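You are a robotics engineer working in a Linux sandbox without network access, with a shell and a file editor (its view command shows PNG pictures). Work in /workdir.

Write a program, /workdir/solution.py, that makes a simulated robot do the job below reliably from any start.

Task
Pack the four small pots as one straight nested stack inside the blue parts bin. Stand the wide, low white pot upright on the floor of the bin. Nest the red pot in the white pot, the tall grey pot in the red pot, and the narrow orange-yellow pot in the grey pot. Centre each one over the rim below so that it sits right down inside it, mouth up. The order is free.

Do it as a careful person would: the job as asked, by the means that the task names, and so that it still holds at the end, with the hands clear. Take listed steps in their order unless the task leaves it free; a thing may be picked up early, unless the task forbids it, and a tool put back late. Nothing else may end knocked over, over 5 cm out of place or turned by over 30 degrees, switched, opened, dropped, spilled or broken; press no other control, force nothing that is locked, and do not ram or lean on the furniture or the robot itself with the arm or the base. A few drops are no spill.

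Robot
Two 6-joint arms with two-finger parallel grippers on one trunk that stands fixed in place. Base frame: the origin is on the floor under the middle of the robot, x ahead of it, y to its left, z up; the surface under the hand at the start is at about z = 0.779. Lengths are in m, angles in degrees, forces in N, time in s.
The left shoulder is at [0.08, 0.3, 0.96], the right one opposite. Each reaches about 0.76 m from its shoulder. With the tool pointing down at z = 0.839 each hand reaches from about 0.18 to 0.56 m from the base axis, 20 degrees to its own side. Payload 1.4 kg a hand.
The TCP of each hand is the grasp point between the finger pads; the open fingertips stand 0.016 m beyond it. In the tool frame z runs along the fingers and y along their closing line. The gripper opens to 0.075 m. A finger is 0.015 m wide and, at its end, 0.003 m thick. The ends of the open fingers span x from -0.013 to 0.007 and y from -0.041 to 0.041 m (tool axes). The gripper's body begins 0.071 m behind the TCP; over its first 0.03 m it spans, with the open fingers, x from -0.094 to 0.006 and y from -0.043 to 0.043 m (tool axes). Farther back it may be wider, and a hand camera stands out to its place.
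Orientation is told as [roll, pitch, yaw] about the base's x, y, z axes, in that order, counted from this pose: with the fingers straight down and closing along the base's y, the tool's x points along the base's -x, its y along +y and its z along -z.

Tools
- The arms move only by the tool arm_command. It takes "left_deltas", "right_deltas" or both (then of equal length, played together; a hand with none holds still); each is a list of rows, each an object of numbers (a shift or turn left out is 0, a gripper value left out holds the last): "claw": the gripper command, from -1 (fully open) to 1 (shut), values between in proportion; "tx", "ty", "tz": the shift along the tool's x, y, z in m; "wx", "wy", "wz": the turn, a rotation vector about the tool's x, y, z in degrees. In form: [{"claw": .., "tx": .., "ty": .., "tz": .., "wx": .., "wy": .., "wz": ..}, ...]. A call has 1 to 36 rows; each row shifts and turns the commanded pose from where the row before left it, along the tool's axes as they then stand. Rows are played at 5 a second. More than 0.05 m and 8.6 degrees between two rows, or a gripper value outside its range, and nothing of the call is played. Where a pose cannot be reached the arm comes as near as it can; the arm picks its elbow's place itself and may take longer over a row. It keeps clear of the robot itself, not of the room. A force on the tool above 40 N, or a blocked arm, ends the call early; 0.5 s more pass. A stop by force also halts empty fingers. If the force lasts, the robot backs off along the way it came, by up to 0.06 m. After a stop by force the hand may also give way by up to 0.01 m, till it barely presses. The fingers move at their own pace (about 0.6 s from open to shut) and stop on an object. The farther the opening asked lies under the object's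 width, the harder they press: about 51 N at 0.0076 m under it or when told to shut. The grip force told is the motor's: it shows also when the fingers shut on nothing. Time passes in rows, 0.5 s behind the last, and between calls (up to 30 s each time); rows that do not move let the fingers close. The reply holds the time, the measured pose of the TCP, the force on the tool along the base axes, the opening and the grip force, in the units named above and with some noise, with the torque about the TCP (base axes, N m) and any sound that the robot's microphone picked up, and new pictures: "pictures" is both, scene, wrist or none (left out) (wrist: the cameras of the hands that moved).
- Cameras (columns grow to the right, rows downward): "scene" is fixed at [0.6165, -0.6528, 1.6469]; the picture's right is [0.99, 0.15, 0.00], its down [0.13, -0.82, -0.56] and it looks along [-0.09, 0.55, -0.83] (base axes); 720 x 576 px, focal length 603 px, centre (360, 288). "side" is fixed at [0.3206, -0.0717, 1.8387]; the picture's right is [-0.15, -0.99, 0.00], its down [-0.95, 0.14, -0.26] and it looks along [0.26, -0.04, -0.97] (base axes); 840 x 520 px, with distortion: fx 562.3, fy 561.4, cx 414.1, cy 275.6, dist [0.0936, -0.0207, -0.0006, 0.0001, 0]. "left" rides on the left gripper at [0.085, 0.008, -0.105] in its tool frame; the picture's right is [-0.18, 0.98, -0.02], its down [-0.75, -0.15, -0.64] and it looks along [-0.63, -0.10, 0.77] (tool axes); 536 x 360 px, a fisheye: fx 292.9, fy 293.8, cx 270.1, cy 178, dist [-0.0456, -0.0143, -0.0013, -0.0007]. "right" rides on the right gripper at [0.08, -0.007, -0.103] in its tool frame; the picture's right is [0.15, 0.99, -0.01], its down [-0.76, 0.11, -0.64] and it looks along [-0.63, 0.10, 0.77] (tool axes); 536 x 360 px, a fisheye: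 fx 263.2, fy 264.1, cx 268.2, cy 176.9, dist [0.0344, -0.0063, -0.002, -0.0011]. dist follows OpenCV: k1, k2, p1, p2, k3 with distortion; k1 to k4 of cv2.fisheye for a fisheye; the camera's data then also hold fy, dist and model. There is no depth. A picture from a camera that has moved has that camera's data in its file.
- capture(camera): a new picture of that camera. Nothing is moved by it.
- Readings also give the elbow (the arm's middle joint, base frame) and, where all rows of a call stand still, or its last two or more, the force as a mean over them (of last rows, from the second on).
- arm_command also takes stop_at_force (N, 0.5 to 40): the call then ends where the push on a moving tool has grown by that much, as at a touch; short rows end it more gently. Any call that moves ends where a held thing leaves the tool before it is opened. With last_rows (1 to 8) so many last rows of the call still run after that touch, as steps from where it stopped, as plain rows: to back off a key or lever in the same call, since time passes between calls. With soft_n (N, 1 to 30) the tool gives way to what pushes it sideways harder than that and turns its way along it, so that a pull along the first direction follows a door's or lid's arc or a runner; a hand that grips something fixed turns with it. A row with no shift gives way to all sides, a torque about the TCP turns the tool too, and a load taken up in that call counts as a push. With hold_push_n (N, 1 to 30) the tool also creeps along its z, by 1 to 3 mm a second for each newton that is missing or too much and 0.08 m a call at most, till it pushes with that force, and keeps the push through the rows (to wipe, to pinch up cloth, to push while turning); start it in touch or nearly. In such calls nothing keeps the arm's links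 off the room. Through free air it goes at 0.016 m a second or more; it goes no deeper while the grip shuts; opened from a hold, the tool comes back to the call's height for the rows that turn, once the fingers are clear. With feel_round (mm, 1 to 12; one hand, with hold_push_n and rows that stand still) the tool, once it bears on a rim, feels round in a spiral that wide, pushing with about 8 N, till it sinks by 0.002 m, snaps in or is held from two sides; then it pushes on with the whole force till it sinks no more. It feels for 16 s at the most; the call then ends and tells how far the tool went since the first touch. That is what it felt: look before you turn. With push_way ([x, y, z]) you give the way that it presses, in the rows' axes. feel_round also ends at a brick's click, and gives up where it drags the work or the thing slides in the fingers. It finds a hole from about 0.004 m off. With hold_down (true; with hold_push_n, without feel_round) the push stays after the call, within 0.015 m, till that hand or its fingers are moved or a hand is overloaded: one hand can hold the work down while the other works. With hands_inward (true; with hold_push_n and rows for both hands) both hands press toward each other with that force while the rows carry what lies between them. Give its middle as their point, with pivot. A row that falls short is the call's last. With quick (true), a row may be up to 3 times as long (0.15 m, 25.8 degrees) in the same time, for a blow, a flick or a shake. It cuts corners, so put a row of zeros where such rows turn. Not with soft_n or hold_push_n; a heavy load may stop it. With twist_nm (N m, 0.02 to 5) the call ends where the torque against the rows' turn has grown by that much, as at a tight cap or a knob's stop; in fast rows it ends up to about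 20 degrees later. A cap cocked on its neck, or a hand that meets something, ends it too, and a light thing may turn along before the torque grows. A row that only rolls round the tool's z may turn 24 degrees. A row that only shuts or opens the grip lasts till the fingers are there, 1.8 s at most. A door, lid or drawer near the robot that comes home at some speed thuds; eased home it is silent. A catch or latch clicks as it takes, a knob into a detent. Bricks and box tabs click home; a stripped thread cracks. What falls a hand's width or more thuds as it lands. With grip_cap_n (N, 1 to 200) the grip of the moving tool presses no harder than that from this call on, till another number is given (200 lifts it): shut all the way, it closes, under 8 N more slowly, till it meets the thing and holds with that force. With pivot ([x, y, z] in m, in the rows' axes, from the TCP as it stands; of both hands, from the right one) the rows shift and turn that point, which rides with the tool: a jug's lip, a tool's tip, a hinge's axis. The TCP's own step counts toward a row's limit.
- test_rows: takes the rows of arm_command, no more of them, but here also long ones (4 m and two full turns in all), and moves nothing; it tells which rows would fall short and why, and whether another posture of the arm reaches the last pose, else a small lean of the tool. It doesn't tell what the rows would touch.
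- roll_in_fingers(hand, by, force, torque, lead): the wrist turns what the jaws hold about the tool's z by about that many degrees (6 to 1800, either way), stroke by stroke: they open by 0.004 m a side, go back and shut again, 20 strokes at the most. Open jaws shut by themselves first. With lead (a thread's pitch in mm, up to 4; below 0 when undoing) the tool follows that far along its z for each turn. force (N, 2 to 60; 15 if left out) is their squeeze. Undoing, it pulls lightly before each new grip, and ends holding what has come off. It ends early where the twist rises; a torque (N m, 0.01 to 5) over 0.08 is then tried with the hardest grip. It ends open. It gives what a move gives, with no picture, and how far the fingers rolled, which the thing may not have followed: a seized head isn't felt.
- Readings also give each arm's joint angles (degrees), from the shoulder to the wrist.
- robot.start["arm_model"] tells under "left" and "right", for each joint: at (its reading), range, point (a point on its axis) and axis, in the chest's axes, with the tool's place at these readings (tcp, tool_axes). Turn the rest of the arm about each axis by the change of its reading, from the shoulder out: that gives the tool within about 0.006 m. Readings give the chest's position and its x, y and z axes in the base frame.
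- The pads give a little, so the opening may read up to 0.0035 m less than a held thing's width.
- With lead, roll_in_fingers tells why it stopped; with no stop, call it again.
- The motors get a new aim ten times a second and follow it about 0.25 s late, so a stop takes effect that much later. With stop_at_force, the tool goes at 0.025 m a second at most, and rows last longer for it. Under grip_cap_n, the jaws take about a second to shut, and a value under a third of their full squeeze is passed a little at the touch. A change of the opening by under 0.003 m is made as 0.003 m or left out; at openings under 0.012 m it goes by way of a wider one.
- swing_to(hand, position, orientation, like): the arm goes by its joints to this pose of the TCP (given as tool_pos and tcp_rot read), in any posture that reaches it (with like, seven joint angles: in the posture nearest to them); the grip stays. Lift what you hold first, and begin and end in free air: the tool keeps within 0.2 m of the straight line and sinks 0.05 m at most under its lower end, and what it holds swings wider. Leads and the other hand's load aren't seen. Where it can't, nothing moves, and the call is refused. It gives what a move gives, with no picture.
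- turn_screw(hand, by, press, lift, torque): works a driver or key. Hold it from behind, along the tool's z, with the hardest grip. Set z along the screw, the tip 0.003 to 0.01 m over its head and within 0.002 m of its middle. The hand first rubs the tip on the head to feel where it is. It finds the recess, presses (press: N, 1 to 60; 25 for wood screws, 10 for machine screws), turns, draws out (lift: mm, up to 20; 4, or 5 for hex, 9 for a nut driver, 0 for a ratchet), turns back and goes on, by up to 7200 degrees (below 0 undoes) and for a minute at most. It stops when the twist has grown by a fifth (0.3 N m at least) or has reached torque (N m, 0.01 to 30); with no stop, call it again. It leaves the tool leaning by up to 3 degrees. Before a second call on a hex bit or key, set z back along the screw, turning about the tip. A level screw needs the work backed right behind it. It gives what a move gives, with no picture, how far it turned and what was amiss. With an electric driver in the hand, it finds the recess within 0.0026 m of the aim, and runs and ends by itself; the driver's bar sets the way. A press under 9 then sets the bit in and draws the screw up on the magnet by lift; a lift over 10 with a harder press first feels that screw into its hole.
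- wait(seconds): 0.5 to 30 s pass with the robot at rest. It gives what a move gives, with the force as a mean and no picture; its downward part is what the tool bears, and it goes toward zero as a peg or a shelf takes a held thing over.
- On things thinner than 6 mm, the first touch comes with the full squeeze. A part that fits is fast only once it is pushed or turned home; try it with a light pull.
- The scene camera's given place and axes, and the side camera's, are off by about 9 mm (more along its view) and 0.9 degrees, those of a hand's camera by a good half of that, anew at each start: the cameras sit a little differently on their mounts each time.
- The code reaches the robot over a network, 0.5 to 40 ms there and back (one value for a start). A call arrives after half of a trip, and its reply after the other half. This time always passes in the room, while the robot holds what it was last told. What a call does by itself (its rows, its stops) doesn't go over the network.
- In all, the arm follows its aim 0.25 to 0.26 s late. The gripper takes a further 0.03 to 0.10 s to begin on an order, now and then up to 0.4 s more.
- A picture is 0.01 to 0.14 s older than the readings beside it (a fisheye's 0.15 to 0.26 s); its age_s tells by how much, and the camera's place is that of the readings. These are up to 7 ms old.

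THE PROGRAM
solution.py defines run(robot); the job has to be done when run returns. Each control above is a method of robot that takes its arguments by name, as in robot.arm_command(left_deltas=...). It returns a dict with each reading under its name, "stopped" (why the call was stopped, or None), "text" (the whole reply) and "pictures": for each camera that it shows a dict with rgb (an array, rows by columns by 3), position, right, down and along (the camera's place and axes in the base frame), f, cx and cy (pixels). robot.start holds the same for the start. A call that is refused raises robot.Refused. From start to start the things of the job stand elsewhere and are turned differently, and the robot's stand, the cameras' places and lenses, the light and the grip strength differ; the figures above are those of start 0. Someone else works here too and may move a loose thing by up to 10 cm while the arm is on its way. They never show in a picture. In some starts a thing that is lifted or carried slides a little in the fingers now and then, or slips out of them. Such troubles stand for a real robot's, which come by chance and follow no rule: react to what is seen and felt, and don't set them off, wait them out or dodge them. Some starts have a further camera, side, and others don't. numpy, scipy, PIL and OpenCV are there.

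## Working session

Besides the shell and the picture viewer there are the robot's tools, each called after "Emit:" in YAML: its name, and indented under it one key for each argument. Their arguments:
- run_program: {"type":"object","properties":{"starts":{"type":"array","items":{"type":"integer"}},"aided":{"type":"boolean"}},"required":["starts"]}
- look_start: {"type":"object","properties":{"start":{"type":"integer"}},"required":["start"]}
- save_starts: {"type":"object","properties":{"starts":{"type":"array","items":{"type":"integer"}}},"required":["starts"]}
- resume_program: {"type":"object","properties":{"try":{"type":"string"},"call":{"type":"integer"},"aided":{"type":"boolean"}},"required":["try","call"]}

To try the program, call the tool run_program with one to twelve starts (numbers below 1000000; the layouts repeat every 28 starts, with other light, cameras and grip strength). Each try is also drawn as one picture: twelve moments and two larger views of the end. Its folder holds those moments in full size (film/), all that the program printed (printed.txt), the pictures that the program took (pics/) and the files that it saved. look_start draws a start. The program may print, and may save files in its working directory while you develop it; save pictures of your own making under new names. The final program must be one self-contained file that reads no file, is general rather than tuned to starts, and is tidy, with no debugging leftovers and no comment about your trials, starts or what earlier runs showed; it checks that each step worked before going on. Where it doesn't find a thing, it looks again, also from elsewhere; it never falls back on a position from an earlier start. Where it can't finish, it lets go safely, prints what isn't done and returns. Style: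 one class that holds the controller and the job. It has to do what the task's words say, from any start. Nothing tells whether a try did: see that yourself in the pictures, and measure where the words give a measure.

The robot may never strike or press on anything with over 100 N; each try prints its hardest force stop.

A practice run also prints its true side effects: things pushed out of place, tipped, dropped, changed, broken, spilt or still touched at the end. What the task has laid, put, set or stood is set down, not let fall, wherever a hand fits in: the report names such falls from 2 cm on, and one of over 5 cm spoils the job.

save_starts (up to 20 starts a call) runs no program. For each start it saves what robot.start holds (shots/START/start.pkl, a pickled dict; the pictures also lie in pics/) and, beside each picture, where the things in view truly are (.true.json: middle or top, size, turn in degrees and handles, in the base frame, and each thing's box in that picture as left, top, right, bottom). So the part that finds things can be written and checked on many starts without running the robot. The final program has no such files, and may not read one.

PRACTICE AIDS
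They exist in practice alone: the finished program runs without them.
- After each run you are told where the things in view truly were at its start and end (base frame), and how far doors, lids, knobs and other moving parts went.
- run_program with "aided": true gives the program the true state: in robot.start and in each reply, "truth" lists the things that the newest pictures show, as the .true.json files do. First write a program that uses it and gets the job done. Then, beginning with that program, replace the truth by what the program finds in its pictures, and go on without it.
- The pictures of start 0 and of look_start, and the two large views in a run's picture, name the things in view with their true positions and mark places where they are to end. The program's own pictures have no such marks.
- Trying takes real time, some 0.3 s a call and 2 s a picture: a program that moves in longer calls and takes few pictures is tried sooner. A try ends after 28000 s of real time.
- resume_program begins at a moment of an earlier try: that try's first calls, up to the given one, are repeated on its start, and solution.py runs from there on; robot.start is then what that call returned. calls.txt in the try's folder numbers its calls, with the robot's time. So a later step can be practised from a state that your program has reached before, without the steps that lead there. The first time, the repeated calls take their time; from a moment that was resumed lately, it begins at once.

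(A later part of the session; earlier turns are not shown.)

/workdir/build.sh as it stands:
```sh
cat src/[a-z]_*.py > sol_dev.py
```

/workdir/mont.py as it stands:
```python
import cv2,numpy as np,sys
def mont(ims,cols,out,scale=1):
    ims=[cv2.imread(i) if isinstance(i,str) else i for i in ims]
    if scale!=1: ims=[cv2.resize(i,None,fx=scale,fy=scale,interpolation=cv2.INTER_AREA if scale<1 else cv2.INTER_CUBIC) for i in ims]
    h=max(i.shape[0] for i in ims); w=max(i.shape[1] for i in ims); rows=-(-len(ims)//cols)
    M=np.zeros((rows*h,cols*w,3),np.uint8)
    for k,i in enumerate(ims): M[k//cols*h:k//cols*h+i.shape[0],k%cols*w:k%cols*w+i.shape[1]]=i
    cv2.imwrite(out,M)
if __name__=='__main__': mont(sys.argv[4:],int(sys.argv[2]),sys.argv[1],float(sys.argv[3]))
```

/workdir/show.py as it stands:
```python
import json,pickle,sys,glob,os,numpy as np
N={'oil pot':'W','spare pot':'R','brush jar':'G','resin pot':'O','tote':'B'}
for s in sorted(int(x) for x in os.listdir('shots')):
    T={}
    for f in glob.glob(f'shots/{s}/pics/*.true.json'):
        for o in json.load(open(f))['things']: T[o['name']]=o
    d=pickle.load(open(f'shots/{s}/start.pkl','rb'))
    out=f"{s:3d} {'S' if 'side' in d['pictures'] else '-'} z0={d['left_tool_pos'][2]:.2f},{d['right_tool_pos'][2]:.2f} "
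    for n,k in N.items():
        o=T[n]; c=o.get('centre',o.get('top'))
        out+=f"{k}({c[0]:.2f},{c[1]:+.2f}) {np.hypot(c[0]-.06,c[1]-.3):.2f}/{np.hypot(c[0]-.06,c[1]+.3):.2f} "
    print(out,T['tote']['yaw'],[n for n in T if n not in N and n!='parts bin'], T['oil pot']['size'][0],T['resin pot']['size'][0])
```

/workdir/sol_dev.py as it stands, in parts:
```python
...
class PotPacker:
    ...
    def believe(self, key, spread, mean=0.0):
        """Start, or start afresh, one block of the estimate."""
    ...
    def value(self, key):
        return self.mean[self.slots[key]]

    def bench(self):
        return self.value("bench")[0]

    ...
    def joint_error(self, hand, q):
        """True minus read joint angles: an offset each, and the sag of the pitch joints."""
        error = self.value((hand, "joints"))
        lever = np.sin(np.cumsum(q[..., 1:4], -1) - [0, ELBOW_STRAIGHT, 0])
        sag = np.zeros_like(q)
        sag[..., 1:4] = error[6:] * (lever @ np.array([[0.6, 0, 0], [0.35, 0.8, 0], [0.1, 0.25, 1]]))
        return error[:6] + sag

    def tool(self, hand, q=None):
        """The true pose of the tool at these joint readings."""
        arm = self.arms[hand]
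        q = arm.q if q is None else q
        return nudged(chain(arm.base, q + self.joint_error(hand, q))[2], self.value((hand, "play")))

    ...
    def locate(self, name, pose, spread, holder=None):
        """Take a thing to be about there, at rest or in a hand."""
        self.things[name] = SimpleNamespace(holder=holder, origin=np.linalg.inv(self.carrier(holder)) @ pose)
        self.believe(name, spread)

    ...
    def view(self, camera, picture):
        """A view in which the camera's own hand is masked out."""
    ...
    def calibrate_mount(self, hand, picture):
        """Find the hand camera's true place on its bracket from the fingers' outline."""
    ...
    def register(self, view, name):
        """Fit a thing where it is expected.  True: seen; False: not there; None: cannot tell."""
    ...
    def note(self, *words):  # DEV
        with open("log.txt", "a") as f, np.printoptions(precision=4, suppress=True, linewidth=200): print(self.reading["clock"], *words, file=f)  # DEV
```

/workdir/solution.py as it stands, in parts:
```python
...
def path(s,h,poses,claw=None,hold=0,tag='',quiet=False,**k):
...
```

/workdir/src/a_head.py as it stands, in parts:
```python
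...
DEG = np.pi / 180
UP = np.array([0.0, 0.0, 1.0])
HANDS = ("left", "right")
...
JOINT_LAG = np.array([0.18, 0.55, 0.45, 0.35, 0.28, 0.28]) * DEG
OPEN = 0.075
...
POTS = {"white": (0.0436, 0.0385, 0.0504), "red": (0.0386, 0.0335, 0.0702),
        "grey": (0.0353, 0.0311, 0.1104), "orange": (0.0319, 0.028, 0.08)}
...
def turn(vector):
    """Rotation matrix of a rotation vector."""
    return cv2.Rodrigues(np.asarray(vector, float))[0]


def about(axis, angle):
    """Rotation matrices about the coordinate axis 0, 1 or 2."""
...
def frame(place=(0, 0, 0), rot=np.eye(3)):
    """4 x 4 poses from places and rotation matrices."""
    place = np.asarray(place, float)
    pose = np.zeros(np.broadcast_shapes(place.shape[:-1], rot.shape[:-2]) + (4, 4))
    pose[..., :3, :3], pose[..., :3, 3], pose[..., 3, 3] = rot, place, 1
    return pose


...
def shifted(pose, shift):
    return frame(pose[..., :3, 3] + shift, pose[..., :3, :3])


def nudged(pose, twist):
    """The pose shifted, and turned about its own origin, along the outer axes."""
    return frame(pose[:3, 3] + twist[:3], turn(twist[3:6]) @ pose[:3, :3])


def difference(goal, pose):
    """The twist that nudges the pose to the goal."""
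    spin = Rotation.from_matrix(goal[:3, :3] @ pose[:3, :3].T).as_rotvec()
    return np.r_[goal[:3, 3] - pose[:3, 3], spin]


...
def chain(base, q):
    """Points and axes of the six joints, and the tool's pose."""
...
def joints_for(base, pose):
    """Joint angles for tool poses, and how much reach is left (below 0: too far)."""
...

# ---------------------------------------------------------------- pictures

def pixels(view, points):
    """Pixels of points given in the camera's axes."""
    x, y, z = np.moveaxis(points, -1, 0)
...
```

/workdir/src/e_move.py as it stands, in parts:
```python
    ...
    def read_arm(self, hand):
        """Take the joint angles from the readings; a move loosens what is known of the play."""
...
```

```bash
cd /workdir && python3 show.py | head -28 && python3 mont.py v/m.png 4 0.55 $(for s in 0 1 4 13 14 15 16 20 21 24 26 27; do echo shots/$s/pics/000_scene.png; done)
```

```text
  0 S z0=0.89,0.88 W(0.51,-0.00) 0.54/0.54 R(0.68,-0.43) 0.96/0.63 G(0.74,-0.26) 0.88/0.68 O(0.76,-0.01) 0.77/0.76 B(0.53,-0.21) 0.70/0.48  -87.0 [] 0.09 0.066
  1 S z0=0.89,0.89 W(0.55,+0.09) 0.54/0.63 R(0.65,-0.39) 0.91/0.60 G(0.76,-0.30) 0.92/0.70 O(0.77,+0.12) 0.73/0.83 B(0.56,-0.19) 0.70/0.51  108.0 [] 0.09 0.066
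  2 S z0=0.89,0.88 W(0.35,+0.55) 0.39/0.90 R(0.60,+0.23) 0.55/0.76 G(0.70,+0.50) 0.68/1.03 O(0.51,+0.69) 0.60/1.09 B(0.45,+0.35) 0.39/0.76  53.0 [] 0.09 0.066
  3 S z0=0.89,0.88 W(0.51,+0.53) 0.50/0.94 R(0.59,+0.00) 0.61/0.61 G(0.73,+0.05) 0.72/0.76 O(0.63,+0.53) 0.62/1.00 B(0.43,+0.27) 0.38/0.68  -99.0 [] 0.09 0.066
  4 S z0=0.89,0.88 W(0.63,+0.32) 0.57/0.84 R(0.62,-0.33) 0.84/0.56 G(0.78,-0.24) 0.90/0.72 O(0.82,+0.21) 0.76/0.91 B(0.59,-0.04) 0.63/0.59  136.0 [] 0.09 0.066
  5 S z0=0.89,0.88 W(0.49,+0.38) 0.44/0.81 R(0.56,-0.11) 0.65/0.54 G(0.70,-0.10) 0.75/0.67 O(0.62,+0.28) 0.56/0.81 B(0.63,+0.12) 0.60/0.71  3.0 [] 0.09 0.066
  6 S z0=0.89,0.88 W(0.33,+0.57) 0.38/0.91 R(0.71,+0.17) 0.67/0.81 G(0.68,+0.52) 0.66/1.03 O(0.40,+0.69) 0.52/1.05 B(0.50,+0.31) 0.44/0.75  50.0 [] 0.09 0.066
  7 S z0=0.89,0.88 W(0.14,+0.83) 0.53/1.13 R(0.59,+0.34) 0.54/0.83 G(0.56,+0.56) 0.56/0.99 O(0.23,+0.77) 0.50/1.08 B(0.32,+0.49) 0.32/0.83  -59.0 [] 0.09 0.066
  8 S z0=0.88,0.88 W(0.31,+0.11) 0.32/0.48 R(0.68,-0.14) 0.77/0.64 G(0.71,+0.07) 0.69/0.75 O(0.52,+0.19) 0.47/0.67 B(0.50,-0.09) 0.59/0.48  -30.0 [] 0.09 0.066
  9 S z0=0.88,0.88 W(0.66,-0.31) 0.86/0.60 R(0.31,-0.72) 1.05/0.48 G(0.47,-0.75) 1.13/0.61 O(0.70,-0.54) 1.05/0.68 B(0.50,-0.44) 0.86/0.46  102.0 [] 0.09 0.066
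 10 S z0=0.88,0.88 W(0.47,+0.51) 0.47/0.91 R(0.47,-0.14) 0.60/0.43 G(0.71,-0.08) 0.75/0.69 O(0.64,+0.49) 0.61/0.98 B(0.54,+0.32) 0.48/0.78  97.0 [] 0.09 0.066
 11 S z0=0.89,0.88 W(0.59,+0.17) 0.54/0.71 R(0.60,-0.17) 0.71/0.56 G(0.73,-0.33) 0.92/0.67 O(0.72,+0.26) 0.66/0.87 B(0.58,-0.02) 0.61/0.59  -76.0 [] 0.09 0.066
 12 S z0=0.89,0.88 W(0.67,-0.20) 0.79/0.62 R(0.42,-0.60) 0.97/0.47 G(0.47,-0.68) 1.06/0.56 O(0.76,-0.34) 0.95/0.70 B(0.55,-0.42) 0.87/0.50  155.0 [] 0.09 0.066
 13 S z0=0.89,0.88 W(0.57,+0.16) 0.53/0.69 R(0.55,-0.43) 0.88/0.51 G(0.74,-0.39) 0.97/0.69 O(0.76,+0.07) 0.73/0.79 B(0.59,-0.11) 0.67/0.56  60.0 [] 0.09 0.066
 14 S z0=0.89,0.88 W(0.79,+0.06) 0.77/0.82 R(0.46,-0.27) 0.69/0.40 G(0.54,-0.36) 0.81/0.48 O(0.71,-0.15) 0.79/0.67 B(0.59,-0.01) 0.61/0.60  -103.0 [] 0.09 0.066
 15 S z0=0.89,0.88 W(0.51,+0.24) 0.45/0.70 R(0.60,-0.14) 0.69/0.56 G(0.77,-0.26) 0.90/0.71 O(0.68,+0.29) 0.62/0.86 B(0.72,+0.06) 0.71/0.76  81.0 [] 0.09 0.066
 16 S z0=0.89,0.88 W(0.69,+0.13) 0.65/0.76 R(0.53,-0.39) 0.83/0.48 G(0.66,-0.34) 0.88/0.61 O(0.81,+0.11) 0.77/0.85 B(0.62,-0.17) 0.73/0.58  59.0 [] 0.09 0.066
 17 S z0=0.88,0.88 W(0.57,+0.02) 0.58/0.61 R(0.48,-0.48) 0.88/0.46 G(0.57,-0.30) 0.79/0.51 O(0.63,-0.19) 0.76/0.58 B(0.38,-0.24) 0.62/0.33  -143.0 [] 0.09 0.066
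 18 S z0=0.89,0.88 W(0.63,-0.02) 0.66/0.64 R(0.42,-0.54) 0.91/0.43 G(0.59,-0.60) 1.04/0.61 O(0.70,-0.19) 0.80/0.65 B(0.47,-0.30) 0.72/0.41  87.0 [] 0.09 0.066
 19 S z0=0.89,0.88 W(0.62,+0.27) 0.56/0.80 R(0.62,-0.41) 0.91/0.58 G(0.72,-0.12) 0.78/0.68 O(0.73,-0.01) 0.74/0.73 B(0.54,-0.08) 0.61/0.52  -8.0 [] 0.09 0.066
 20 S z0=0.89,0.88 W(0.56,+0.28) 0.50/0.77 R(0.61,-0.30) 0.82/0.55 G(0.68,-0.15) 0.77/0.64 O(0.75,+0.26) 0.69/0.89 B(0.75,+0.05) 0.73/0.77  20.0 [] 0.09 0.066
 21 S z0=0.88,0.88 W(0.70,+0.34) 0.65/0.91 R(0.75,-0.28) 0.90/0.69 G(0.76,-0.16) 0.84/0.72 O(0.79,+0.20) 0.74/0.88 B(0.55,-0.01) 0.58/0.57  -11.0 [] 0.09 0.066
 22 S z0=0.89,0.88 W(0.36,+0.74) 0.53/1.08 R(0.56,+0.20) 0.51/0.71 G(0.69,+0.45) 0.64/0.98 O(0.57,+0.65) 0.62/1.08 B(0.49,+0.43) 0.45/0.85  39.0 [] 0.09 0.066
 23 S z0=0.89,0.88 W(0.62,-0.33) 0.84/0.56 R(0.27,-0.66) 0.98/0.42 G(0.44,-0.69) 1.06/0.54 O(0.69,-0.42) 0.96/0.64 B(0.37,-0.47) 0.83/0.35  150.0 [] 0.09 0.066
 24 S z0=0.89,0.88 W(0.59,+0.36) 0.53/0.84 R(0.52,-0.17) 0.65/0.48 G(0.75,-0.09) 0.80/0.72 O(0.81,+0.15) 0.77/0.88 B(0.58,+0.02) 0.59/0.61  -95.0 [] 0.09 0.066
 25 S z0=0.88,0.88 W(0.20,+0.74) 0.46/1.05 R(0.48,+0.26) 0.43/0.70 G(0.69,+0.44) 0.64/0.97 O(0.34,+0.77) 0.55/1.11 B(0.40,+0.48) 0.38/0.85  108.0 [] 0.09 0.066
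 26 S z0=0.89,0.88 W(0.58,+0.17) 0.54/0.70 R(0.61,-0.54) 1.00/0.59 G(0.77,-0.29) 0.92/0.71 O(0.77,-0.02) 0.77/0.76 B(0.55,-0.17) 0.68/0.51  120.0 [] 0.09 0.066
 27 S z0=0.89,0.88 W(0.61,+0.19) 0.56/0.74 R(0.66,-0.28) 0.83/0.60 G(0.77,-0.16) 0.85/0.72 O(0.81,+0.31) 0.75/0.96 B(0.61,+0.00) 0.63/0.63  -70.0 [] 0.09 0.066
```

View /workdir/v/m.png

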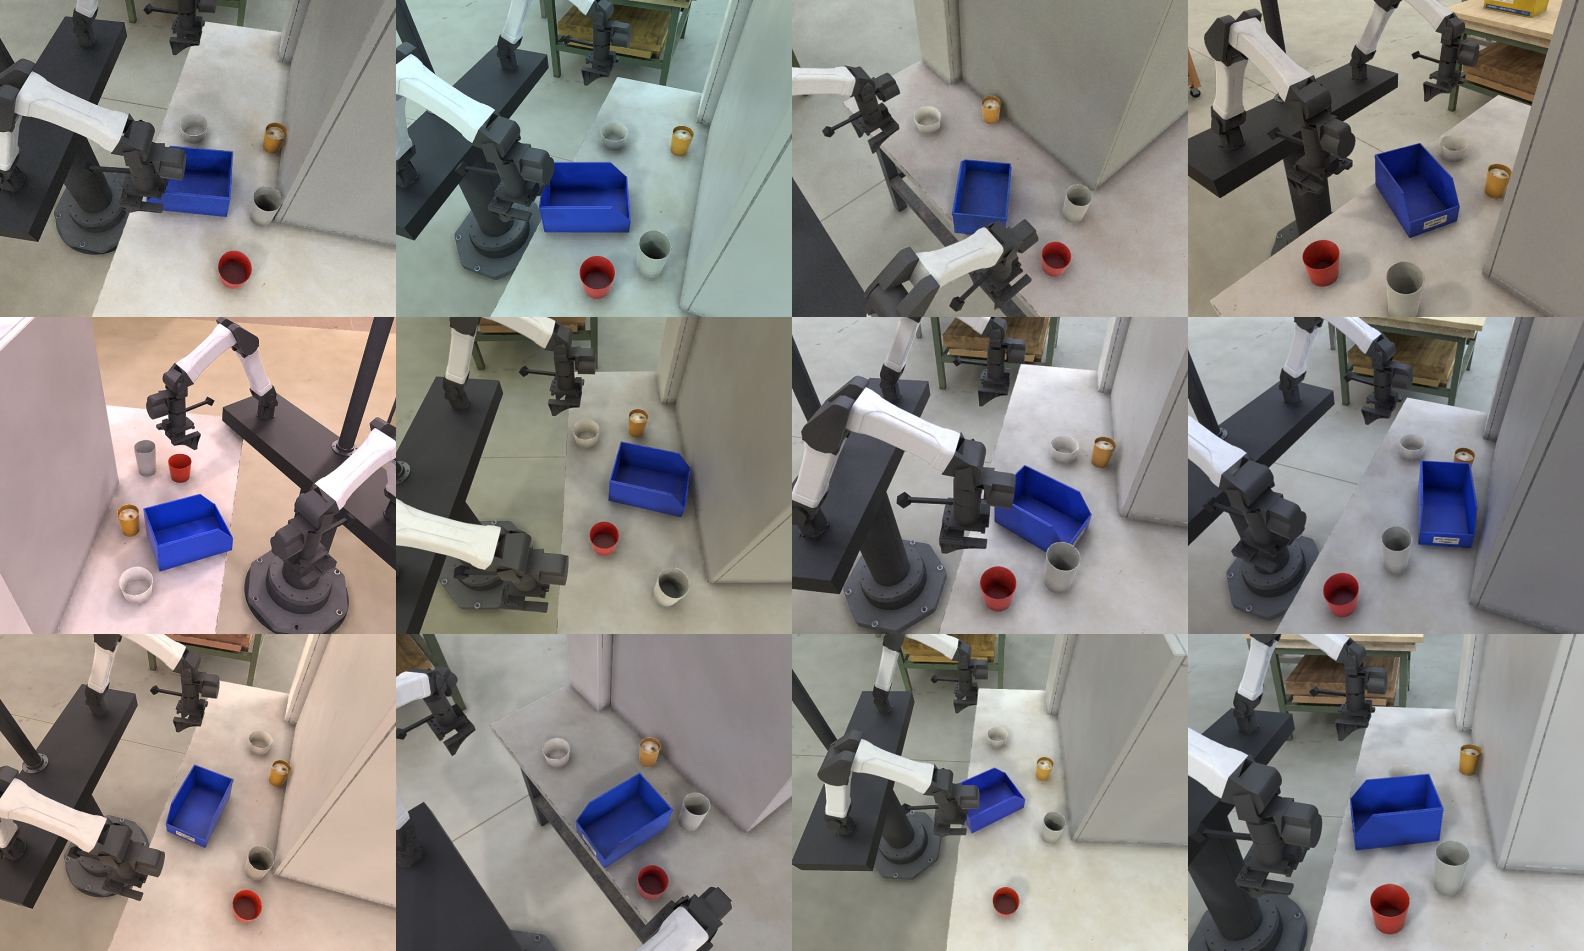

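View /workdir/start0/pics/000_scene.png

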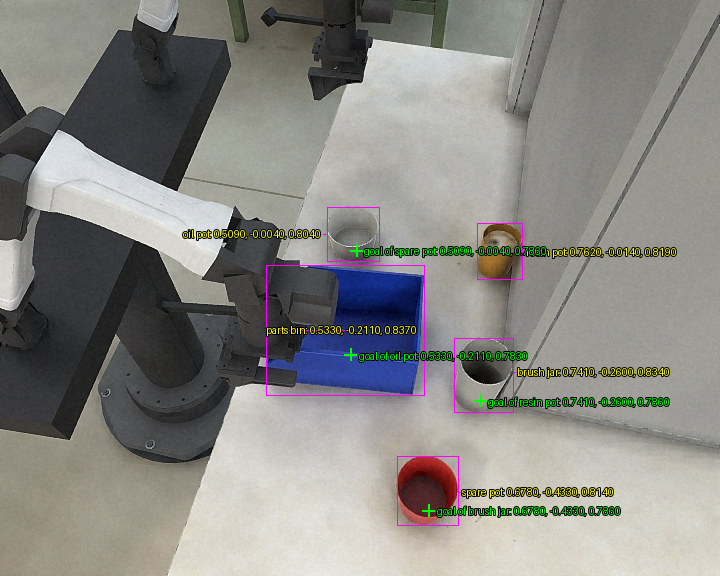

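```bash
cd /workdir && df -h . | tail -1 && du -sh runs && ls runs/004_start8 runs/004_start8/pics | head -30 && head -5 runs/004_start8/calls.txt && python3 - <<'E'
import pickle
L=pickle.load(open('runs/004_start8/log.pkl','rb'))
t,r=L[8]
print(r.keys()); print(r['text'][:1500]); print(r['truth'])
print({k:v for k,v in r['pictures']['left'].items() if k!='rgb'})
E
cat exp/vis.py | head -30
```

```text
/dev/vda        252G  1.8G   80G   3% /
206M	runs
runs/004_start8:
calls.txt
film
film.png
log.pkl
pics
printed.txt
solution.py

runs/004_start8/pics:
000_left.json
000_left.png
000_right.json
000_right.png
000_scene.json
000_scene.png
000_side.json
000_side.png
002_left.json
002_left.png
004_right.json
004_right.png
006_scene.json
006_scene.png
007_side.json
007_side.png
008_left.json
008_left.png
009_left.json
009_left.png
1 1.4 s arm_command
2 3.3 s arm_command
3 4.6 s arm_command
4 6.6 s arm_command
5 6.6 s capture
dict_keys(['stopped', 'text', 'clock', 'left_tool_pos', 'left_tcp_rot', 'left_wrist_force', 'left_torque', 'left_width', 'left_gripper_force', 'left_joint angles', 'left_elbow', 'right_tool_pos', 'right_tcp_rot', 'right_wrist_force', 'right_torque', 'right_width', 'right_gripper_force', 'right_joint angles', 'right_elbow', 'chest position', 'chest axes', 'truth', 'pictures', "left joints allow a turn about the tool's z of", "right joints allow a turn about the tool's z of", 'taken', 'cmd'])
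clock: 11.5
left_tool_pos: [0.2535, 0.1592, 0.9924]
left_tcp_rot: [39.7, -4.5, -127.7]
left_wrist_force: [0.7, -1.0, 3.6]
left_torque: [0.04, 0.05, 0.07]
left_width: 0.075
left_gripper_force: 0.0
left_joint angles: [49.2, -43.7, 0.0, 140.8, 43.1, 93.9, -78.4]
left_elbow: [-0.046, 0.4228, 1.1512]
right_tool_pos: [0.2756, -0.3021, 1.0118]
right_tcp_rot: [0.2, -40.0, -0.2]
right_wrist_force: [1.4, -0.2, 2.1]
right_torque: [0.04, 0.02, 0.02]
right_width: 0.075
right_gripper_force: 0.0
right_joint angles: [-1.0, -40.0, 0.0, 129.5, 50.4, 89.3, -0.6]
right_elbow: [-0.0902, -0.2971, 1.162]
left joints allow a turn about the tool's z of: [30.0, -220.0]
chest position: [-0.0, 0.0002, 0.96]
chest axes: [[1.0, 0.0, 0.0], [0.0, 1.0, 0.0], [0.0, 0.0, 1.0]]
[{'name': 'oil pot', 'centre': [0.314, 0.113, 0.795], 'size': [0.09, 0.086, 0.05], 'yaw': -21.0, 'tilt': 0, 'foot_top_z': [0.77, 0.821]}, {'name': 'tote', 'top': [0.498, -0.092, 0.774], 'size': [0.129, 0.204], 'yaw': -30.0}, {'name': 'spare pot', 'centre': [0.683, -0.145, 0.805], 'size': [0.08, 0.076, 0.07], 'yaw': 69.0, 'tilt': 0, 'foot_top_z': [0.77, 0.84]}, {'name': 'brush jar', 'centre': [0.714, 0.07, 0.825], 'size': [0.074, 0.07, 0.11], 'yaw': 141.0, 'tilt': 0, 'foot_top_z': [0.77, 0.88]}, {'name': 'resin pot', 'centre': [0.518, 0.187, 0.81], 'size': [0.066, 0.063, 0.08], 'yaw': -28.0, 'tilt': 0, 'foot_top_z': [0.77, 0.85]}, {'name': 'parts bin', 'centre': [0.498, -0.092, 0.826], 'size': [0.14, 0.215, 0.112], 'yaw': -30.0, 'tilt': 0, 'foot_top_z': [0.77, 0.882]}]
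{'position': array([0.257 , 0.2635, 1.067 ]), 'right': array([ 0.5798, -0.4675,  0.6673]), 'down': array([-0.8112, -0.2551,  0.5262]), 'along': array([-0.0758, -0.8464, -0.5272]), 'f': 268.0, 'cx': 264.6, 'cy': 182.1, 'fy': 268.9, 'dist': array([-0.0193, -0.0245,  0.0012, -0.0006]), 'model': 'fisheye', 'age_s': 0.207}
import cv2, numpy as np, pickle, json, glob
from scipy.spatial import ConvexHull
from scipy.optimize import least_squares
from lib import *
np.set_printoptions(precision=3,suppress=True,linewidth=200)
def rv(w): return cv2.Rodrigues(np.asarray(w,float))[0]
def unit(v): return v/np.maximum(np.linalg.norm(v,axis=-1,keepdims=True),1e-12)
class Cam:
    def __init__(s,p):
        s.p=np.array(p['position'],float); U,_,V=np.linalg.svd(np.c_[p['right'],p['down'],p['along']]); s.R=U@V
        s.f=np.array([p['f'],p.get('fy',p['f'])]); s.c=np.array([p['cx'],p['cy']])-.5; s.k=p.get('dist'); s.fish=p.get('model')=='fisheye'
        s.rgb=p['rgb']; s.im=cv2.GaussianBlur(s.rgb.astype(np.float32),(0,0),.7); s.log=np.log(s.im+25); s.h,s.w=s.rgb.shape[:2]
        r,g,b=s.im.transpose(2,0,1); t=r+g+b+30
        s.col={'bin':(b-np.maximum(r,g))/t,'red':(r-1.6*g)/t,'orange':np.minimum(np.minimum(r,1.3*g)-1.3*b,(2*g-r))/t}
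    def pix(s,X):
        if s.fish:
            r=np.hypot(X[...,0],X[...,1])+1e-12; t=np.minimum(np.arctan2(r,X[...,2]),1.5); t2=t*t; k=s.k
            return X[...,:2]*(t*(1+t2*(k[0]+t2*(k[1]+t2*(k[2]+t2*k[3]))))/r)[...,None]*s.f+s.c
        u=X[...,:2]/np.maximum(X[...,2:],1e-3)
        if s.k is not None:
            k1,k2,p1,p2,k3=s.k; x,y=u[...,0],u[...,1]; r2=np.minimum(x*x+y*y,2); g=1+r2*(k1+r2*(k2+r2*k3))
            u=np.stack([x*g+2*p1*x*y+p2*(r2+2*x*x),y*g+p1*(r2+2*y*y)+2*p2*x*y],-1)
        return u*s.f+s.c
    def proj(s,P): return s.pix((P-s.p)@s.R)
    def ray(s,uv):
        d=(np.asarray(uv,float)-s.c)/s.f; X=np.concatenate([d,np.ones_like(d[...,:1])],-1)
        if s.fish:
            r=np.linalg.norm(d,axis=-1); t=r.copy(); k=s.k
            for i in range(10): t2=t*t; t=r/(1+t2*(k[0]+t2*(k[1]+t2*(k[2]+t2*k[3]))))
            return np.concatenate([unit(d)*np.sin(t)[...,None],np.cos(t)[...,None]],-1)
```

```bash
cd /workdir && cat >> src/e_move.py <<'E'
    def joints(self, hand, pose):
        """Joint readings that truly put the tool at these poses, and the reach that is left."""
        play = self.value((hand, "play"))
        pose = frame(pose[..., :3, 3] - play[:3], turn(-play[3:]) @ pose[..., :3, :3])
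        q, spare = joints_for(self.arms[hand].base, pose)
        return q - self.joint_error(hand, q - self.joint_error(hand, q)), spare

    def command(self, hand, rows, **options):
        """Play rows on one arm and take in the readings."""
        for first in range(0, len(rows), 36):
            reply = self.robot.arm_command(**{hand + "_deltas": rows[first:first + 36]}, **options)
            self.reading.update(reply)
            self.read_arm(hand)
            if reply["stopped"]:
                self.arms[hand].slack = np.zeros(6)
                self.note("STOPPED", reply["stopped"])  # DEV
                break
        return not reply["stopped"]

    def follow(self, hand, path, width=None, **options):
        """Go through these joint readings, aiming ahead of each joint by its lag."""
        arm = self.arms[hand]
        aims = [arm.q + JOINT_LAG * arm.slack]
        for before, q in zip([arm.q, *path], path):
            arm.slack = np.clip(arm.slack + (q - before) / (0.1 * DEG), -1, 1)
            aims.append(q + JOINT_LAG * arm.slack)
        rows = rows_through(arm.base, np.array(aims))
        if width is not None:
            rows[0]["claw"] = 1 - 2 * width / OPEN
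        return self.command(hand, rows + [{"tx": 0.0}], **options)

    def glide(self, hand, goal, step=0.02, **options):
        """Go straight to a pose."""
        return self.follow(hand, self.joints(hand, between(self.tool(hand), goal, step))[0], **options)

    def grip(self, hand, width, **options):
        self.command(hand, [{"claw": 1 - 2 * width / OPEN}, {"tx": 0.0}], **options)
        return self.reading[hand + "_width"]

E
python3 - <<'E'
s=open('/workdir/src/a_head.py').read()
s=s.replace('''

# ---------------------------------------------------------------- pictures
''','''

def between(start, goal, step):
    """Poses on the straight way to the goal, about a step apart."""
    twist = difference(goal, start)
    count = int(max(np.linalg.norm(twist[:3]), 0.2 * np.linalg.norm(twist[3:])) / step) + 1
    return np.array([nudged(start, twist * (i + 1) / count) for i in range(count)])


def rows_through(base, path):
    """Rows that lead from the first joint angles of a path through the others."""
    rows = []
    for start, end in zip(path, path[1:]):
        for count in itertools.count(2):
            poses = chain(base, np.linspace(start, end, count))[2]
            steps = np.linalg.inv(poses[:-1]) @ poses[1:]
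            shifts, spins = steps[:, :3, 3], Rotation.from_matrix(steps[:, :3, :3]).as_rotvec() / DEG
            if np.linalg.norm(shifts, axis=1).max() < 0.04 and np.linalg.norm(spins, axis=1).max() < 8:
                break
        rows += [dict(zip(("tx", "ty", "tz", "wx", "wy", "wz"), row)) for row in np.c_[shifts, spins].tolist()]
    return rows


# ---------------------------------------------------------------- pictures
''')
open('/workdir/src/a_head.py','w').write(s)
E
cat > exp/dev.py <<'E'


# ================================================================ dev harness
import pickle, traceback
NAMES={'oil pot':'white','spare pot':'red','brush jar':'grey','resin pot':'orange','tote':'tote','parts bin':'bin'}
class Recorder:
    def __init__(s, robot):
        s._r=robot; s.start=robot.start; s.Refused=robot.Refused; s.log=[('start',{},dict(robot.start))]; s.T={}; s._t(robot.start); s.snaps=[]
    def _t(s,r):
        for o in r.get('truth') or []: s.T[NAMES.get(o['name'],o['name'])]=o
    def __getattr__(s,n):
        def f(**k):
            r=getattr(s._r,n)(**k); s.log.append((n,k,dict(r))); s._t(r); return r
        return f
    def save(s): pickle.dump(s.log,open('log.pkl','wb')); pickle.dump(s.snaps,open('snaps.pkl','wb'))
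def ori(az,tilt,roll=0): return about(2,az*DEG)@about(1,-tilt*DEG)@np.diag([-1.,1,-1])@about(2,roll*DEG)
E
cat > exp/probe.py <<'E'
class Probe(PotPacker):
    def foot(s,n):
        o=s.robot.T[n]; return np.r_[o['centre'][:2],o['foot_top_z'][0]]
    def setup(s):
        T=s.robot.T; s.believe('bench',[.0003],[T['red']['foot_top_z'][0]]); s.zt=s.bench()
        for h in HANDS: s.calibrate_mount(h,s.robot.start['pictures'][h])
        s.locate('bin',frame(s.foot('bin'),about(2,T['bin']['yaw']*DEG)),[.0005,.0005,0,0,0,.01])
        for n in POTS: s.sync(n)
        for h in HANDS:
            s.glide(h,shifted(s.tool(h),.09*UP),.03); s.follow(h,[np.array([0,-40,130,50,0,0])*DEG]); s.look(h)
    def sync(s,n): s.locate(n,frame(s.foot(n)),[.0004,.0004,.0003,0,0,0])
    def look(s,h,names=None):
        v=s.view(h,s.robot.capture(camera=h)['pictures'][h])
        return {n:s.register(v,n) for n in names or s.things}
    def say(s,h,tag,*names):
        R=s.reading; t=s.tool(h)
        s.note('##',tag,len(s.robot.log)-1,'tcp',t[:3,3]-s.zt*UP,'z',t[:3,2].round(2),'F',R[h+'_wrist_force'],'w',R[h+'_width'],R[h+'_gripper_force'],R['stopped'],'q',(s.arms[h].q/DEG).round(0))
        if names: s.robot.capture(camera='scene')
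        for n in names:
            o=s.robot.T[n]; s.note('##      ',n,np.array(o['centre'])-s.zt*UP,'yaw',o['yaw'],'tilt',o['tilt'],np.array(o['foot_top_z'])-s.zt)
    def to(s,h,pose,n=1,**k):
        s.follow(h,[s.joints(h,pose)[0]],**k)
        for i in range(n): s.look(h); s.glide(h,pose)
        s.note('## miss',difference(pose,s.tool(h))*[1e3,1e3,1e3,57,57,57])
    def az(s,h,p): d=p-s.arms[h].base; return np.arctan2(d[1],d[0])/DEG
def run(robot):
    r=Recorder(robot)
    try: p=Probe(r); p.setup(); job(p)
    except Exception: print(traceback.format_exc())
    r.save()
E
cat > exp/p1.py <<'E'
def job(s):
    h='left'; o=s.foot('orange'); az=s.az(h,o); R=ori(az,0,90)
    s.to(h,frame(o+.19*UP,ori(az,20,90)))
    s.to(h,frame(o+.11*UP,R),2); s.say(h,'over orange','orange')
    s.grip(h,0.0)
    s.glide(h,frame(o+.04*UP,R),.004,stop_at_force=14); s.say(h,'poke','orange'); s.robot.capture(camera=h)
    s.grip(h,OPEN); s.say(h,'open inside','orange'); s.robot.capture(camera=h)
    p=s.tool(h); s.glide(h,shifted(p,.03*UP),.005); s.say(h,'lift inside','orange'); s.robot.capture(camera=h)
    s.glide(h,p,.005); s.grip(h,.03); s.glide(h,frame(o+.12*UP,R)); s.grip(h,OPEN); s.say(h,'out','orange'); s.sync('orange'); o=s.foot('orange')
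    s.to(h,frame(o+.11*UP,R),2)
    for z in(.085,.07,.04):
        s.glide(h,frame(o+z*UP,R),.005,stop_at_force=14); s.grip(h,0); s.say(h,'outside %.3f'%z,'orange'); s.robot.capture(camera=h); s.grip(h,OPEN)
    s.glide(h,frame(o+.13*UP,R)); s.sync('orange')
    s.to(h,frame(o+.19*UP,ori(az,20,90)),0)
    w=s.foot('white'); az=s.az(h,w)
    for tilt in(0,45):
        R=ori(az,tilt,0); y=R[:,1]; g=frame(w+y*.041+(.044 if tilt==0 else .046)*UP,R)
        s.to(h,shifted(g,.1*UP),width=.04); s.to(h,shifted(g,.03*UP),1)
        s.glide(h,g,.005,stop_at_force=14); s.say(h,'white pre','white'); s.grip(h,0); s.say(h,'white shut','white'); s.robot.capture(camera=h)
        s.glide(h,shifted(g,.05*UP),.01); s.say(h,'white up','white'); s.robot.capture(camera=h)
        s.glide(h,g,.005,stop_at_force=14); s.grip(h,.04); s.glide(h,shifted(g,.05*UP),.01); s.say(h,'white down','white'); s.sync('white'); w=s.foot('white')
E
sh build.sh && cat sol_dev.py exp/dev.py exp/probe.py exp/p1.py > solution.py && python3 -c "import solution"
```

```text
(no output)
```

Emit:
run_program:
  starts: [8]
  aided: true

```text
start 8: the program ran to its end; ended at 86 s after 88 calls; force stops 6, the hardest at 47 N; side effects: none; picture: runs/005_start8/film.png
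truly, at the start (base frame, m): oil pot middle [0.314, 0.113, 0.795], turned -21.0 degrees; tote top [0.498, -0.092, 0.774], turned -30.0 degrees; spare pot middle [0.683, -0.145, 0.805], turned 69.0 degrees; brush jar middle [0.714, 0.07, 0.825], turned 141.0 degrees; resin pot middle [0.518, 0.187, 0.81], turned -28.0 degrees; parts bin middle [0.498, -0.092, 0.826], turned -30.0 degrees
truly, at the end (base frame, m): oil pot middle [0.335, 0.114, 0.795], turned -9.0 degrees; tote top [0.498, -0.092, 0.774], turned -30.0 degrees; spare pot middle [0.683, -0.145, 0.805], turned 69.0 degrees; brush jar middle [0.714, 0.07, 0.825], turned 141.0 degrees; resin pot middle [0.518, 0.187, 0.81], turned -28.0 degrees; parts bin middle [0.498, -0.092, 0.826], turned -30.0 degrees
```

```bash
cd /workdir && cat runs/005_start8/log.txt | cut -c1-220 | grep -v ' fit ' ; grep ' fit ' runs/005_start8/log.txt | head -40
```

```text
12.3 STOPPED stopped in row 4 (left hand): the force on the tool passed its limit at 47 N (the readings are from after the stop); the commanded pose is now the measured one
12.3 ## miss [ 60.6026 -22.1773 -16.9385  -5.1154  -8.1009 -17.0697]
13.8 STOPPED stopped in row 5 (left hand): the force on the tool passed its limit at 42 N (the readings are from after the stop); the commanded pose is now the measured one
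16.9 STOPPED stopped in row 2 (left hand): the force on the tool passed its limit at 46 N (the readings are from after the stop); the commanded pose is now the measured one
16.9 ## miss [ 62.0416   1.5412 -56.1888  -8.6809  -2.2248 -17.3181]
16.9 ## over orange 14 tcp [0.456  0.1855 0.1662] z [-0.06  0.14 -0.99] F [-3.5, -0.1, 0.6] w 0.075 0.0 stopped in row 2 (left hand): the force on the tool passed its limit at 46 N (the readings are from after the stop);
16.9 ##       orange [0.518 0.187 0.04 ] yaw -28.0 tilt 0 [0.   0.08]
21.2 STOPPED stopped in row 12 (left hand): the force on the tool changed by as much as was asked; the commanded pose now lies on the row's line, as far along as the tool got
21.2 ## poke 17 tcp [0.4547 0.1811 0.1517] z [-0.07  0.15 -0.99] F [0.1, 0.4, 1.5] w 0.0 43.2 stopped in row 12 (left hand): the force on the tool changed by as much as was asked; the commanded pose now lies on the row's
21.2 ##       orange [0.518 0.187 0.04 ] yaw -28.0 tilt 0 [0.   0.08]
22.6 ## open inside 20 tcp [0.455  0.1799 0.1498] z [-0.07  0.14 -0.99] F [-0.8, -1.5, 0.0] w 0.0745 0.1 None q [-24.  45.  57.  86.  -4.  67.]
22.6 ##       orange [0.518 0.187 0.04 ] yaw -28.0 tilt 0 [0.   0.08]
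23.9 ## lift inside 23 tcp [0.4555 0.179  0.1574] z [-0.06  0.14 -0.99] F [1.9, -2.4, 2.1] w 0.0745 0.1 None q [-24.  45.  55.  87.  -4.  67.]
23.9 ##       orange [0.518 0.187 0.04 ] yaw -28.0 tilt 0 [0.   0.08]
29.3 ## out 29 tcp [0.4583 0.1662 0.1562] z [-0.1   0.02 -1.  ] F [-26.1, -13.2, 8.1] w 0.075 0.1 None q [-23.  47.  51.  89.   2.  68.]
29.3 ##       orange [0.518 0.187 0.04 ] yaw -28.0 tilt 0 [0.   0.08]
30.1 STOPPED stopped in row 2 (left hand): the force on the tool passed its limit at 44 N (the readings are from after the stop); the commanded pose is now the measured one
33.1 STOPPED stopped in row 2 (left hand): the force on the tool passed its limit at 47 N (the readings are from after the stop); the commanded pose is now the measured one
33.1 ## miss [ 78.2711  13.7221 -41.4902  -5.7535  -7.0629 -19.6045]
34.8 STOPPED stopped in row 5 (left hand): the force on the tool changed by as much as was asked; the commanded pose now lies on the row's line, as far along as the tool got
36.1 ## outside 0.085 37 tcp [0.4397 0.1726 0.1502] z [-0.14  0.08 -0.99] F [1.5, -0.8, 1.0] w 0.0 43.4 None q [-23.  47.  53.  89.   1.  66.]
36.1 ##       orange [0.518 0.187 0.04 ] yaw -28.0 tilt 0 [0.   0.08]
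39.7 STOPPED stopped in row 6 (left hand): the force on the tool changed by as much as was asked; the commanded pose now lies on the row's line, as far along as the tool got
41.0 ## outside 0.070 42 tcp [0.4397 0.1757 0.1447] z [-0.14  0.1  -0.98] F [0.9, -1.2, 0.8] w 0.0 39.8 None q [-23.  47.  55.  88.  -0.  66.]
41.0 ##       orange [0.518 0.187 0.04 ] yaw -28.0 tilt 0 [0.   0.08]
45.1 STOPPED stopped in row 10 (left hand): the force on the tool changed by as much as was asked; the commanded pose now lies on the row's line, as far along as the tool got
46.5 ## outside 0.040 47 tcp [0.4425 0.1768 0.1338] z [-0.13  0.12 -0.98] F [3.0, -2.5, 1.4] w 0.0 43.1 None q [-23.  47.  57.  86.  -1.  66.]
46.5 ##       orange [0.518 0.187 0.04 ] yaw -28.0 tilt 0 [0.   0.08]
49.5 STOPPED stopped in row 5 (left hand): the force on the tool passed its limit at 40 N (the readings are from after the stop); the commanded pose is now the measured one
51.2 ## miss [ 68.7774  35.051   37.258    5.3296 -16.4873  -1.8886]
55.8 ## miss [-0.0666 -1.5981 -0.5285  0.3801  0.4196 -0.3508]
58.0 ## miss [-0.3695 -0.1678  1.4719 -0.3209 -0.3238 -0.0593]
60.1 ## white pre 59 tcp [0.3366 0.1454 0.0444] z [ 0.   -0.01 -1.  ] F [0.4, 0.7, 2.0] w 0.04 0.0 None q [-29.  29. 107.  44.   3.   8.]
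60.1 ##       white [0.314 0.113 0.025] yaw -21.0 tilt 0 [0.    0.051]
61.3 ## white shut 61 tcp [0.3322 0.1427 0.0449] z [-0.01 -0.03 -1.  ] F [1.3, -0.8, 3.9] w 0.0066 55.9 None q [-29.  29. 108.  44.   4.   8.]
61.3 ##       white [0.315 0.109 0.026] yaw -14.0 tilt 1 [0.    0.052]
63.1 ## white up 64 tcp [0.3407 0.1476 0.0923] z [ 0.01  0.02 -1.  ] F [-0.2, 0.7, -3.8] w 0.0061 56.0 None q [-29.  25. 101.  54.   1.   8.]
63.1 ##       white [0.326 0.116 0.069] yaw -13.0 tilt 8 [0.038 0.101]
69.5 ## white down 69 tcp [0.338  0.1469 0.0874] z [-0.  0. -1.] F [-0.5, -0.7, -1.6] w 0.04 0.1 None q [-29.  26. 101.  54.   2.   9.]
69.5 ##       white [0.324 0.113 0.025] yaw -13.0 tilt 0 [0.    0.051]
72.5 ## miss [ 1.3335 -0.3977  0.6557 -0.0521  0.1486 -0.0453]
74.8 ## miss [ 1.7959 -0.2495  1.3486 -0.4356 -0.5263 -0.0052]
76.9 ## white pre 77 tcp [0.3477 0.1462 0.0455] z [ 0.57 -0.43 -0.7 ] F [0.0, -1.2, 3.0] w 0.04 0.1 None q [-24.   6. 154. -24.  11.   9.]
76.9 ##       white [0.324 0.113 0.025] yaw -13.0 tilt 0 [0.    0.051]
78.2 ## white shut 79 tcp [0.348  0.1445 0.0462] z [ 0.57 -0.44 -0.7 ] F [-0.2, -0.3, 1.8] w 0.0058 56.2 None q [-24.   6. 153. -24.  11.   9.]
78.2 ##       white [0.328 0.112 0.026] yaw -10.0 tilt 1 [0.    0.052]
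80.0 ## white up 82 tcp [0.3441 0.1479 0.0935] z [ 0.57 -0.41 -0.71] F [-0.3, 0.7, -3.2] w 0.0056 56.0 None q [-24.  -7. 148.  -6.  10.  10.]
80.0 ##       white [0.325 0.119 0.071] yaw -10.0 tilt 5 [0.041 0.102]
86.4 ## white down 87 tcp [0.3468 0.1474 0.0941] z [ 0.57 -0.41 -0.71] F [1.0, 0.3, -2.9] w 0.0404 0.0 None q [-24.  -6. 147.  -5.   9.  10.]
86.4 ##       white [0.335 0.114 0.025] yaw -9.0 tilt 0 [0.    0.051]
3.8 fit left bin 0.54 111 0.95
3.8 fit left white 0.72 55 0.54
3.8 fit left grey 0.19 36 0.62
3.8 fit left orange 0.25 76 1.0
7.0 fit right bin 0.98 128 1.0
7.0 fit right white 0.68 24 0.39
7.0 fit right red 0.71 37 0.66
7.0 fit right grey 0.5 32 0.66
7.0 fit right orange 0.76 48 1.0
10.8 fit left bin 0.95 63 0.45
10.8 fit left white 0.61 83 0.87
10.8 fit left grey 0.38 85 1.0
10.8 fit left orange 0.51 109 1.0
13.8 fit left bin 0.97 46 0.3
13.8 fit left white 0.57 76 0.72
13.8 fit left grey 0.41 95 1.0
13.8 fit left orange 0.55 119 0.97
15.8 fit left bin 0.94 39 0.25
15.8 fit left white 0.39 61 0.57
15.8 fit left grey 0.38 97 1.0
15.8 fit left orange 0.47 122 0.96
30.1 fit left bin 0.98 57 0.36
30.1 fit left white 0.56 112 1.0
30.1 fit left grey 0.44 98 1.0
30.1 fit left orange 0.58 132 1.0
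32.1 fit left bin 0.65 42 0.26
32.1 fit left white 0.57 72 0.64
32.1 fit left grey 0.35 98 1.0
32.1 fit left orange 0.23 134 1.0
53.7 fit left bin 0.81 67 0.44
53.7 fit left white 0.73 131 1.0
53.7 fit left grey 0.85 18 0.22
53.7 fit left orange 0.61 115 0.92
56.9 fit left white 0.8 142 0.95
56.9 fit left orange 0.72 75 0.61
71.4 fit left bin 0.69 141 0.91
71.4 fit left white 0.7 39 0.27
71.4 fit left grey 0.73 63 0.86
71.4 fit left orange 0.79 112 1.0
73.7 fit left bin 0.74 94 0.6
```

View /workdir/runs/005_start8/film.png

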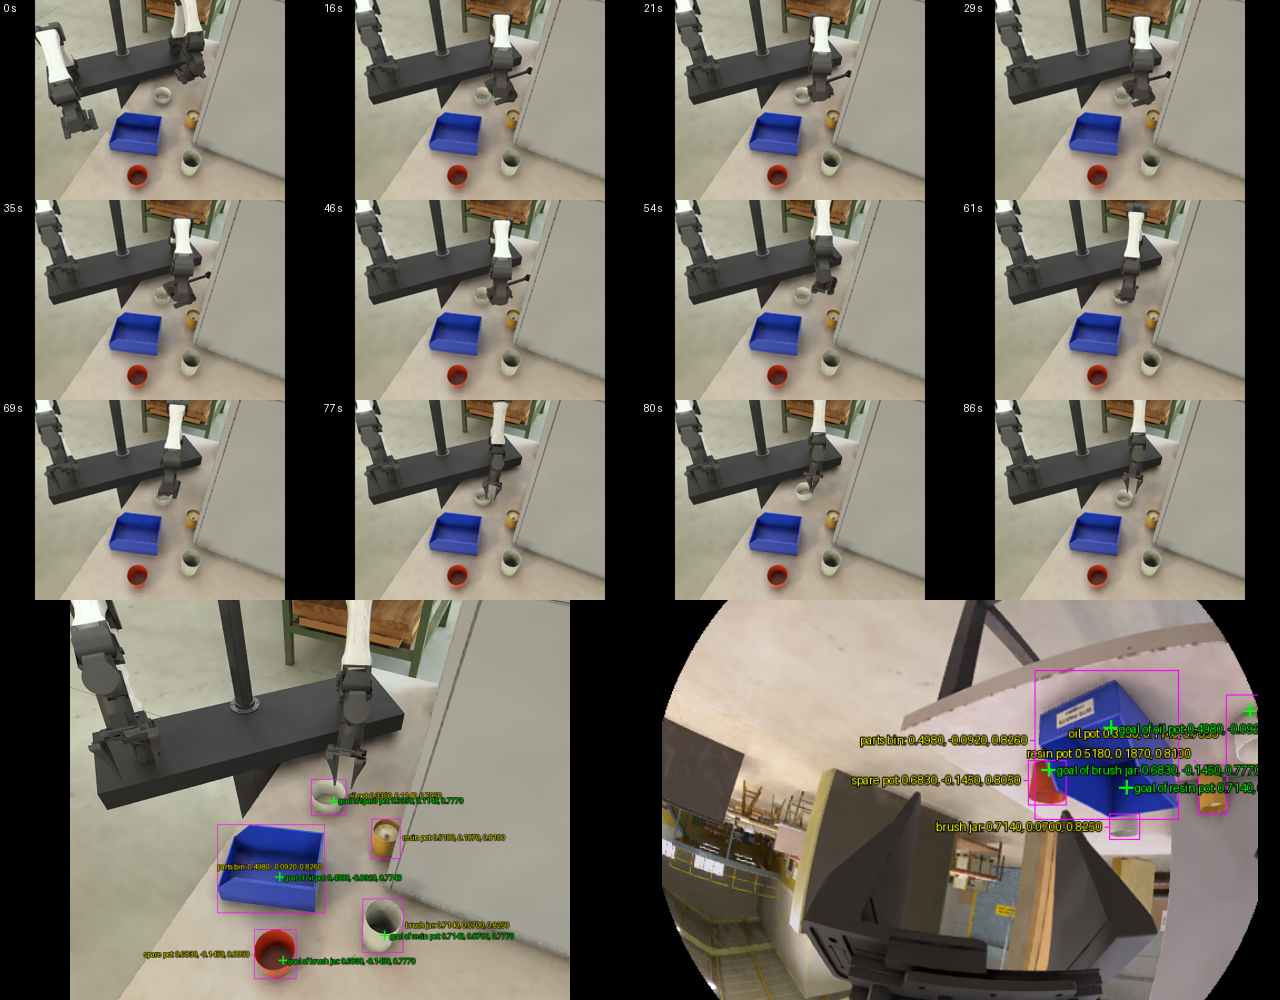

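```bash
cd /workdir && python3 mont.py v/m.png 4 0.55 $(for s in 2 3 5 6 7 8 9 10 11 12 17 18 19 22 23 25; do echo shots/$s/pics/000_scene.png; done)
```

```text
(no output)
```

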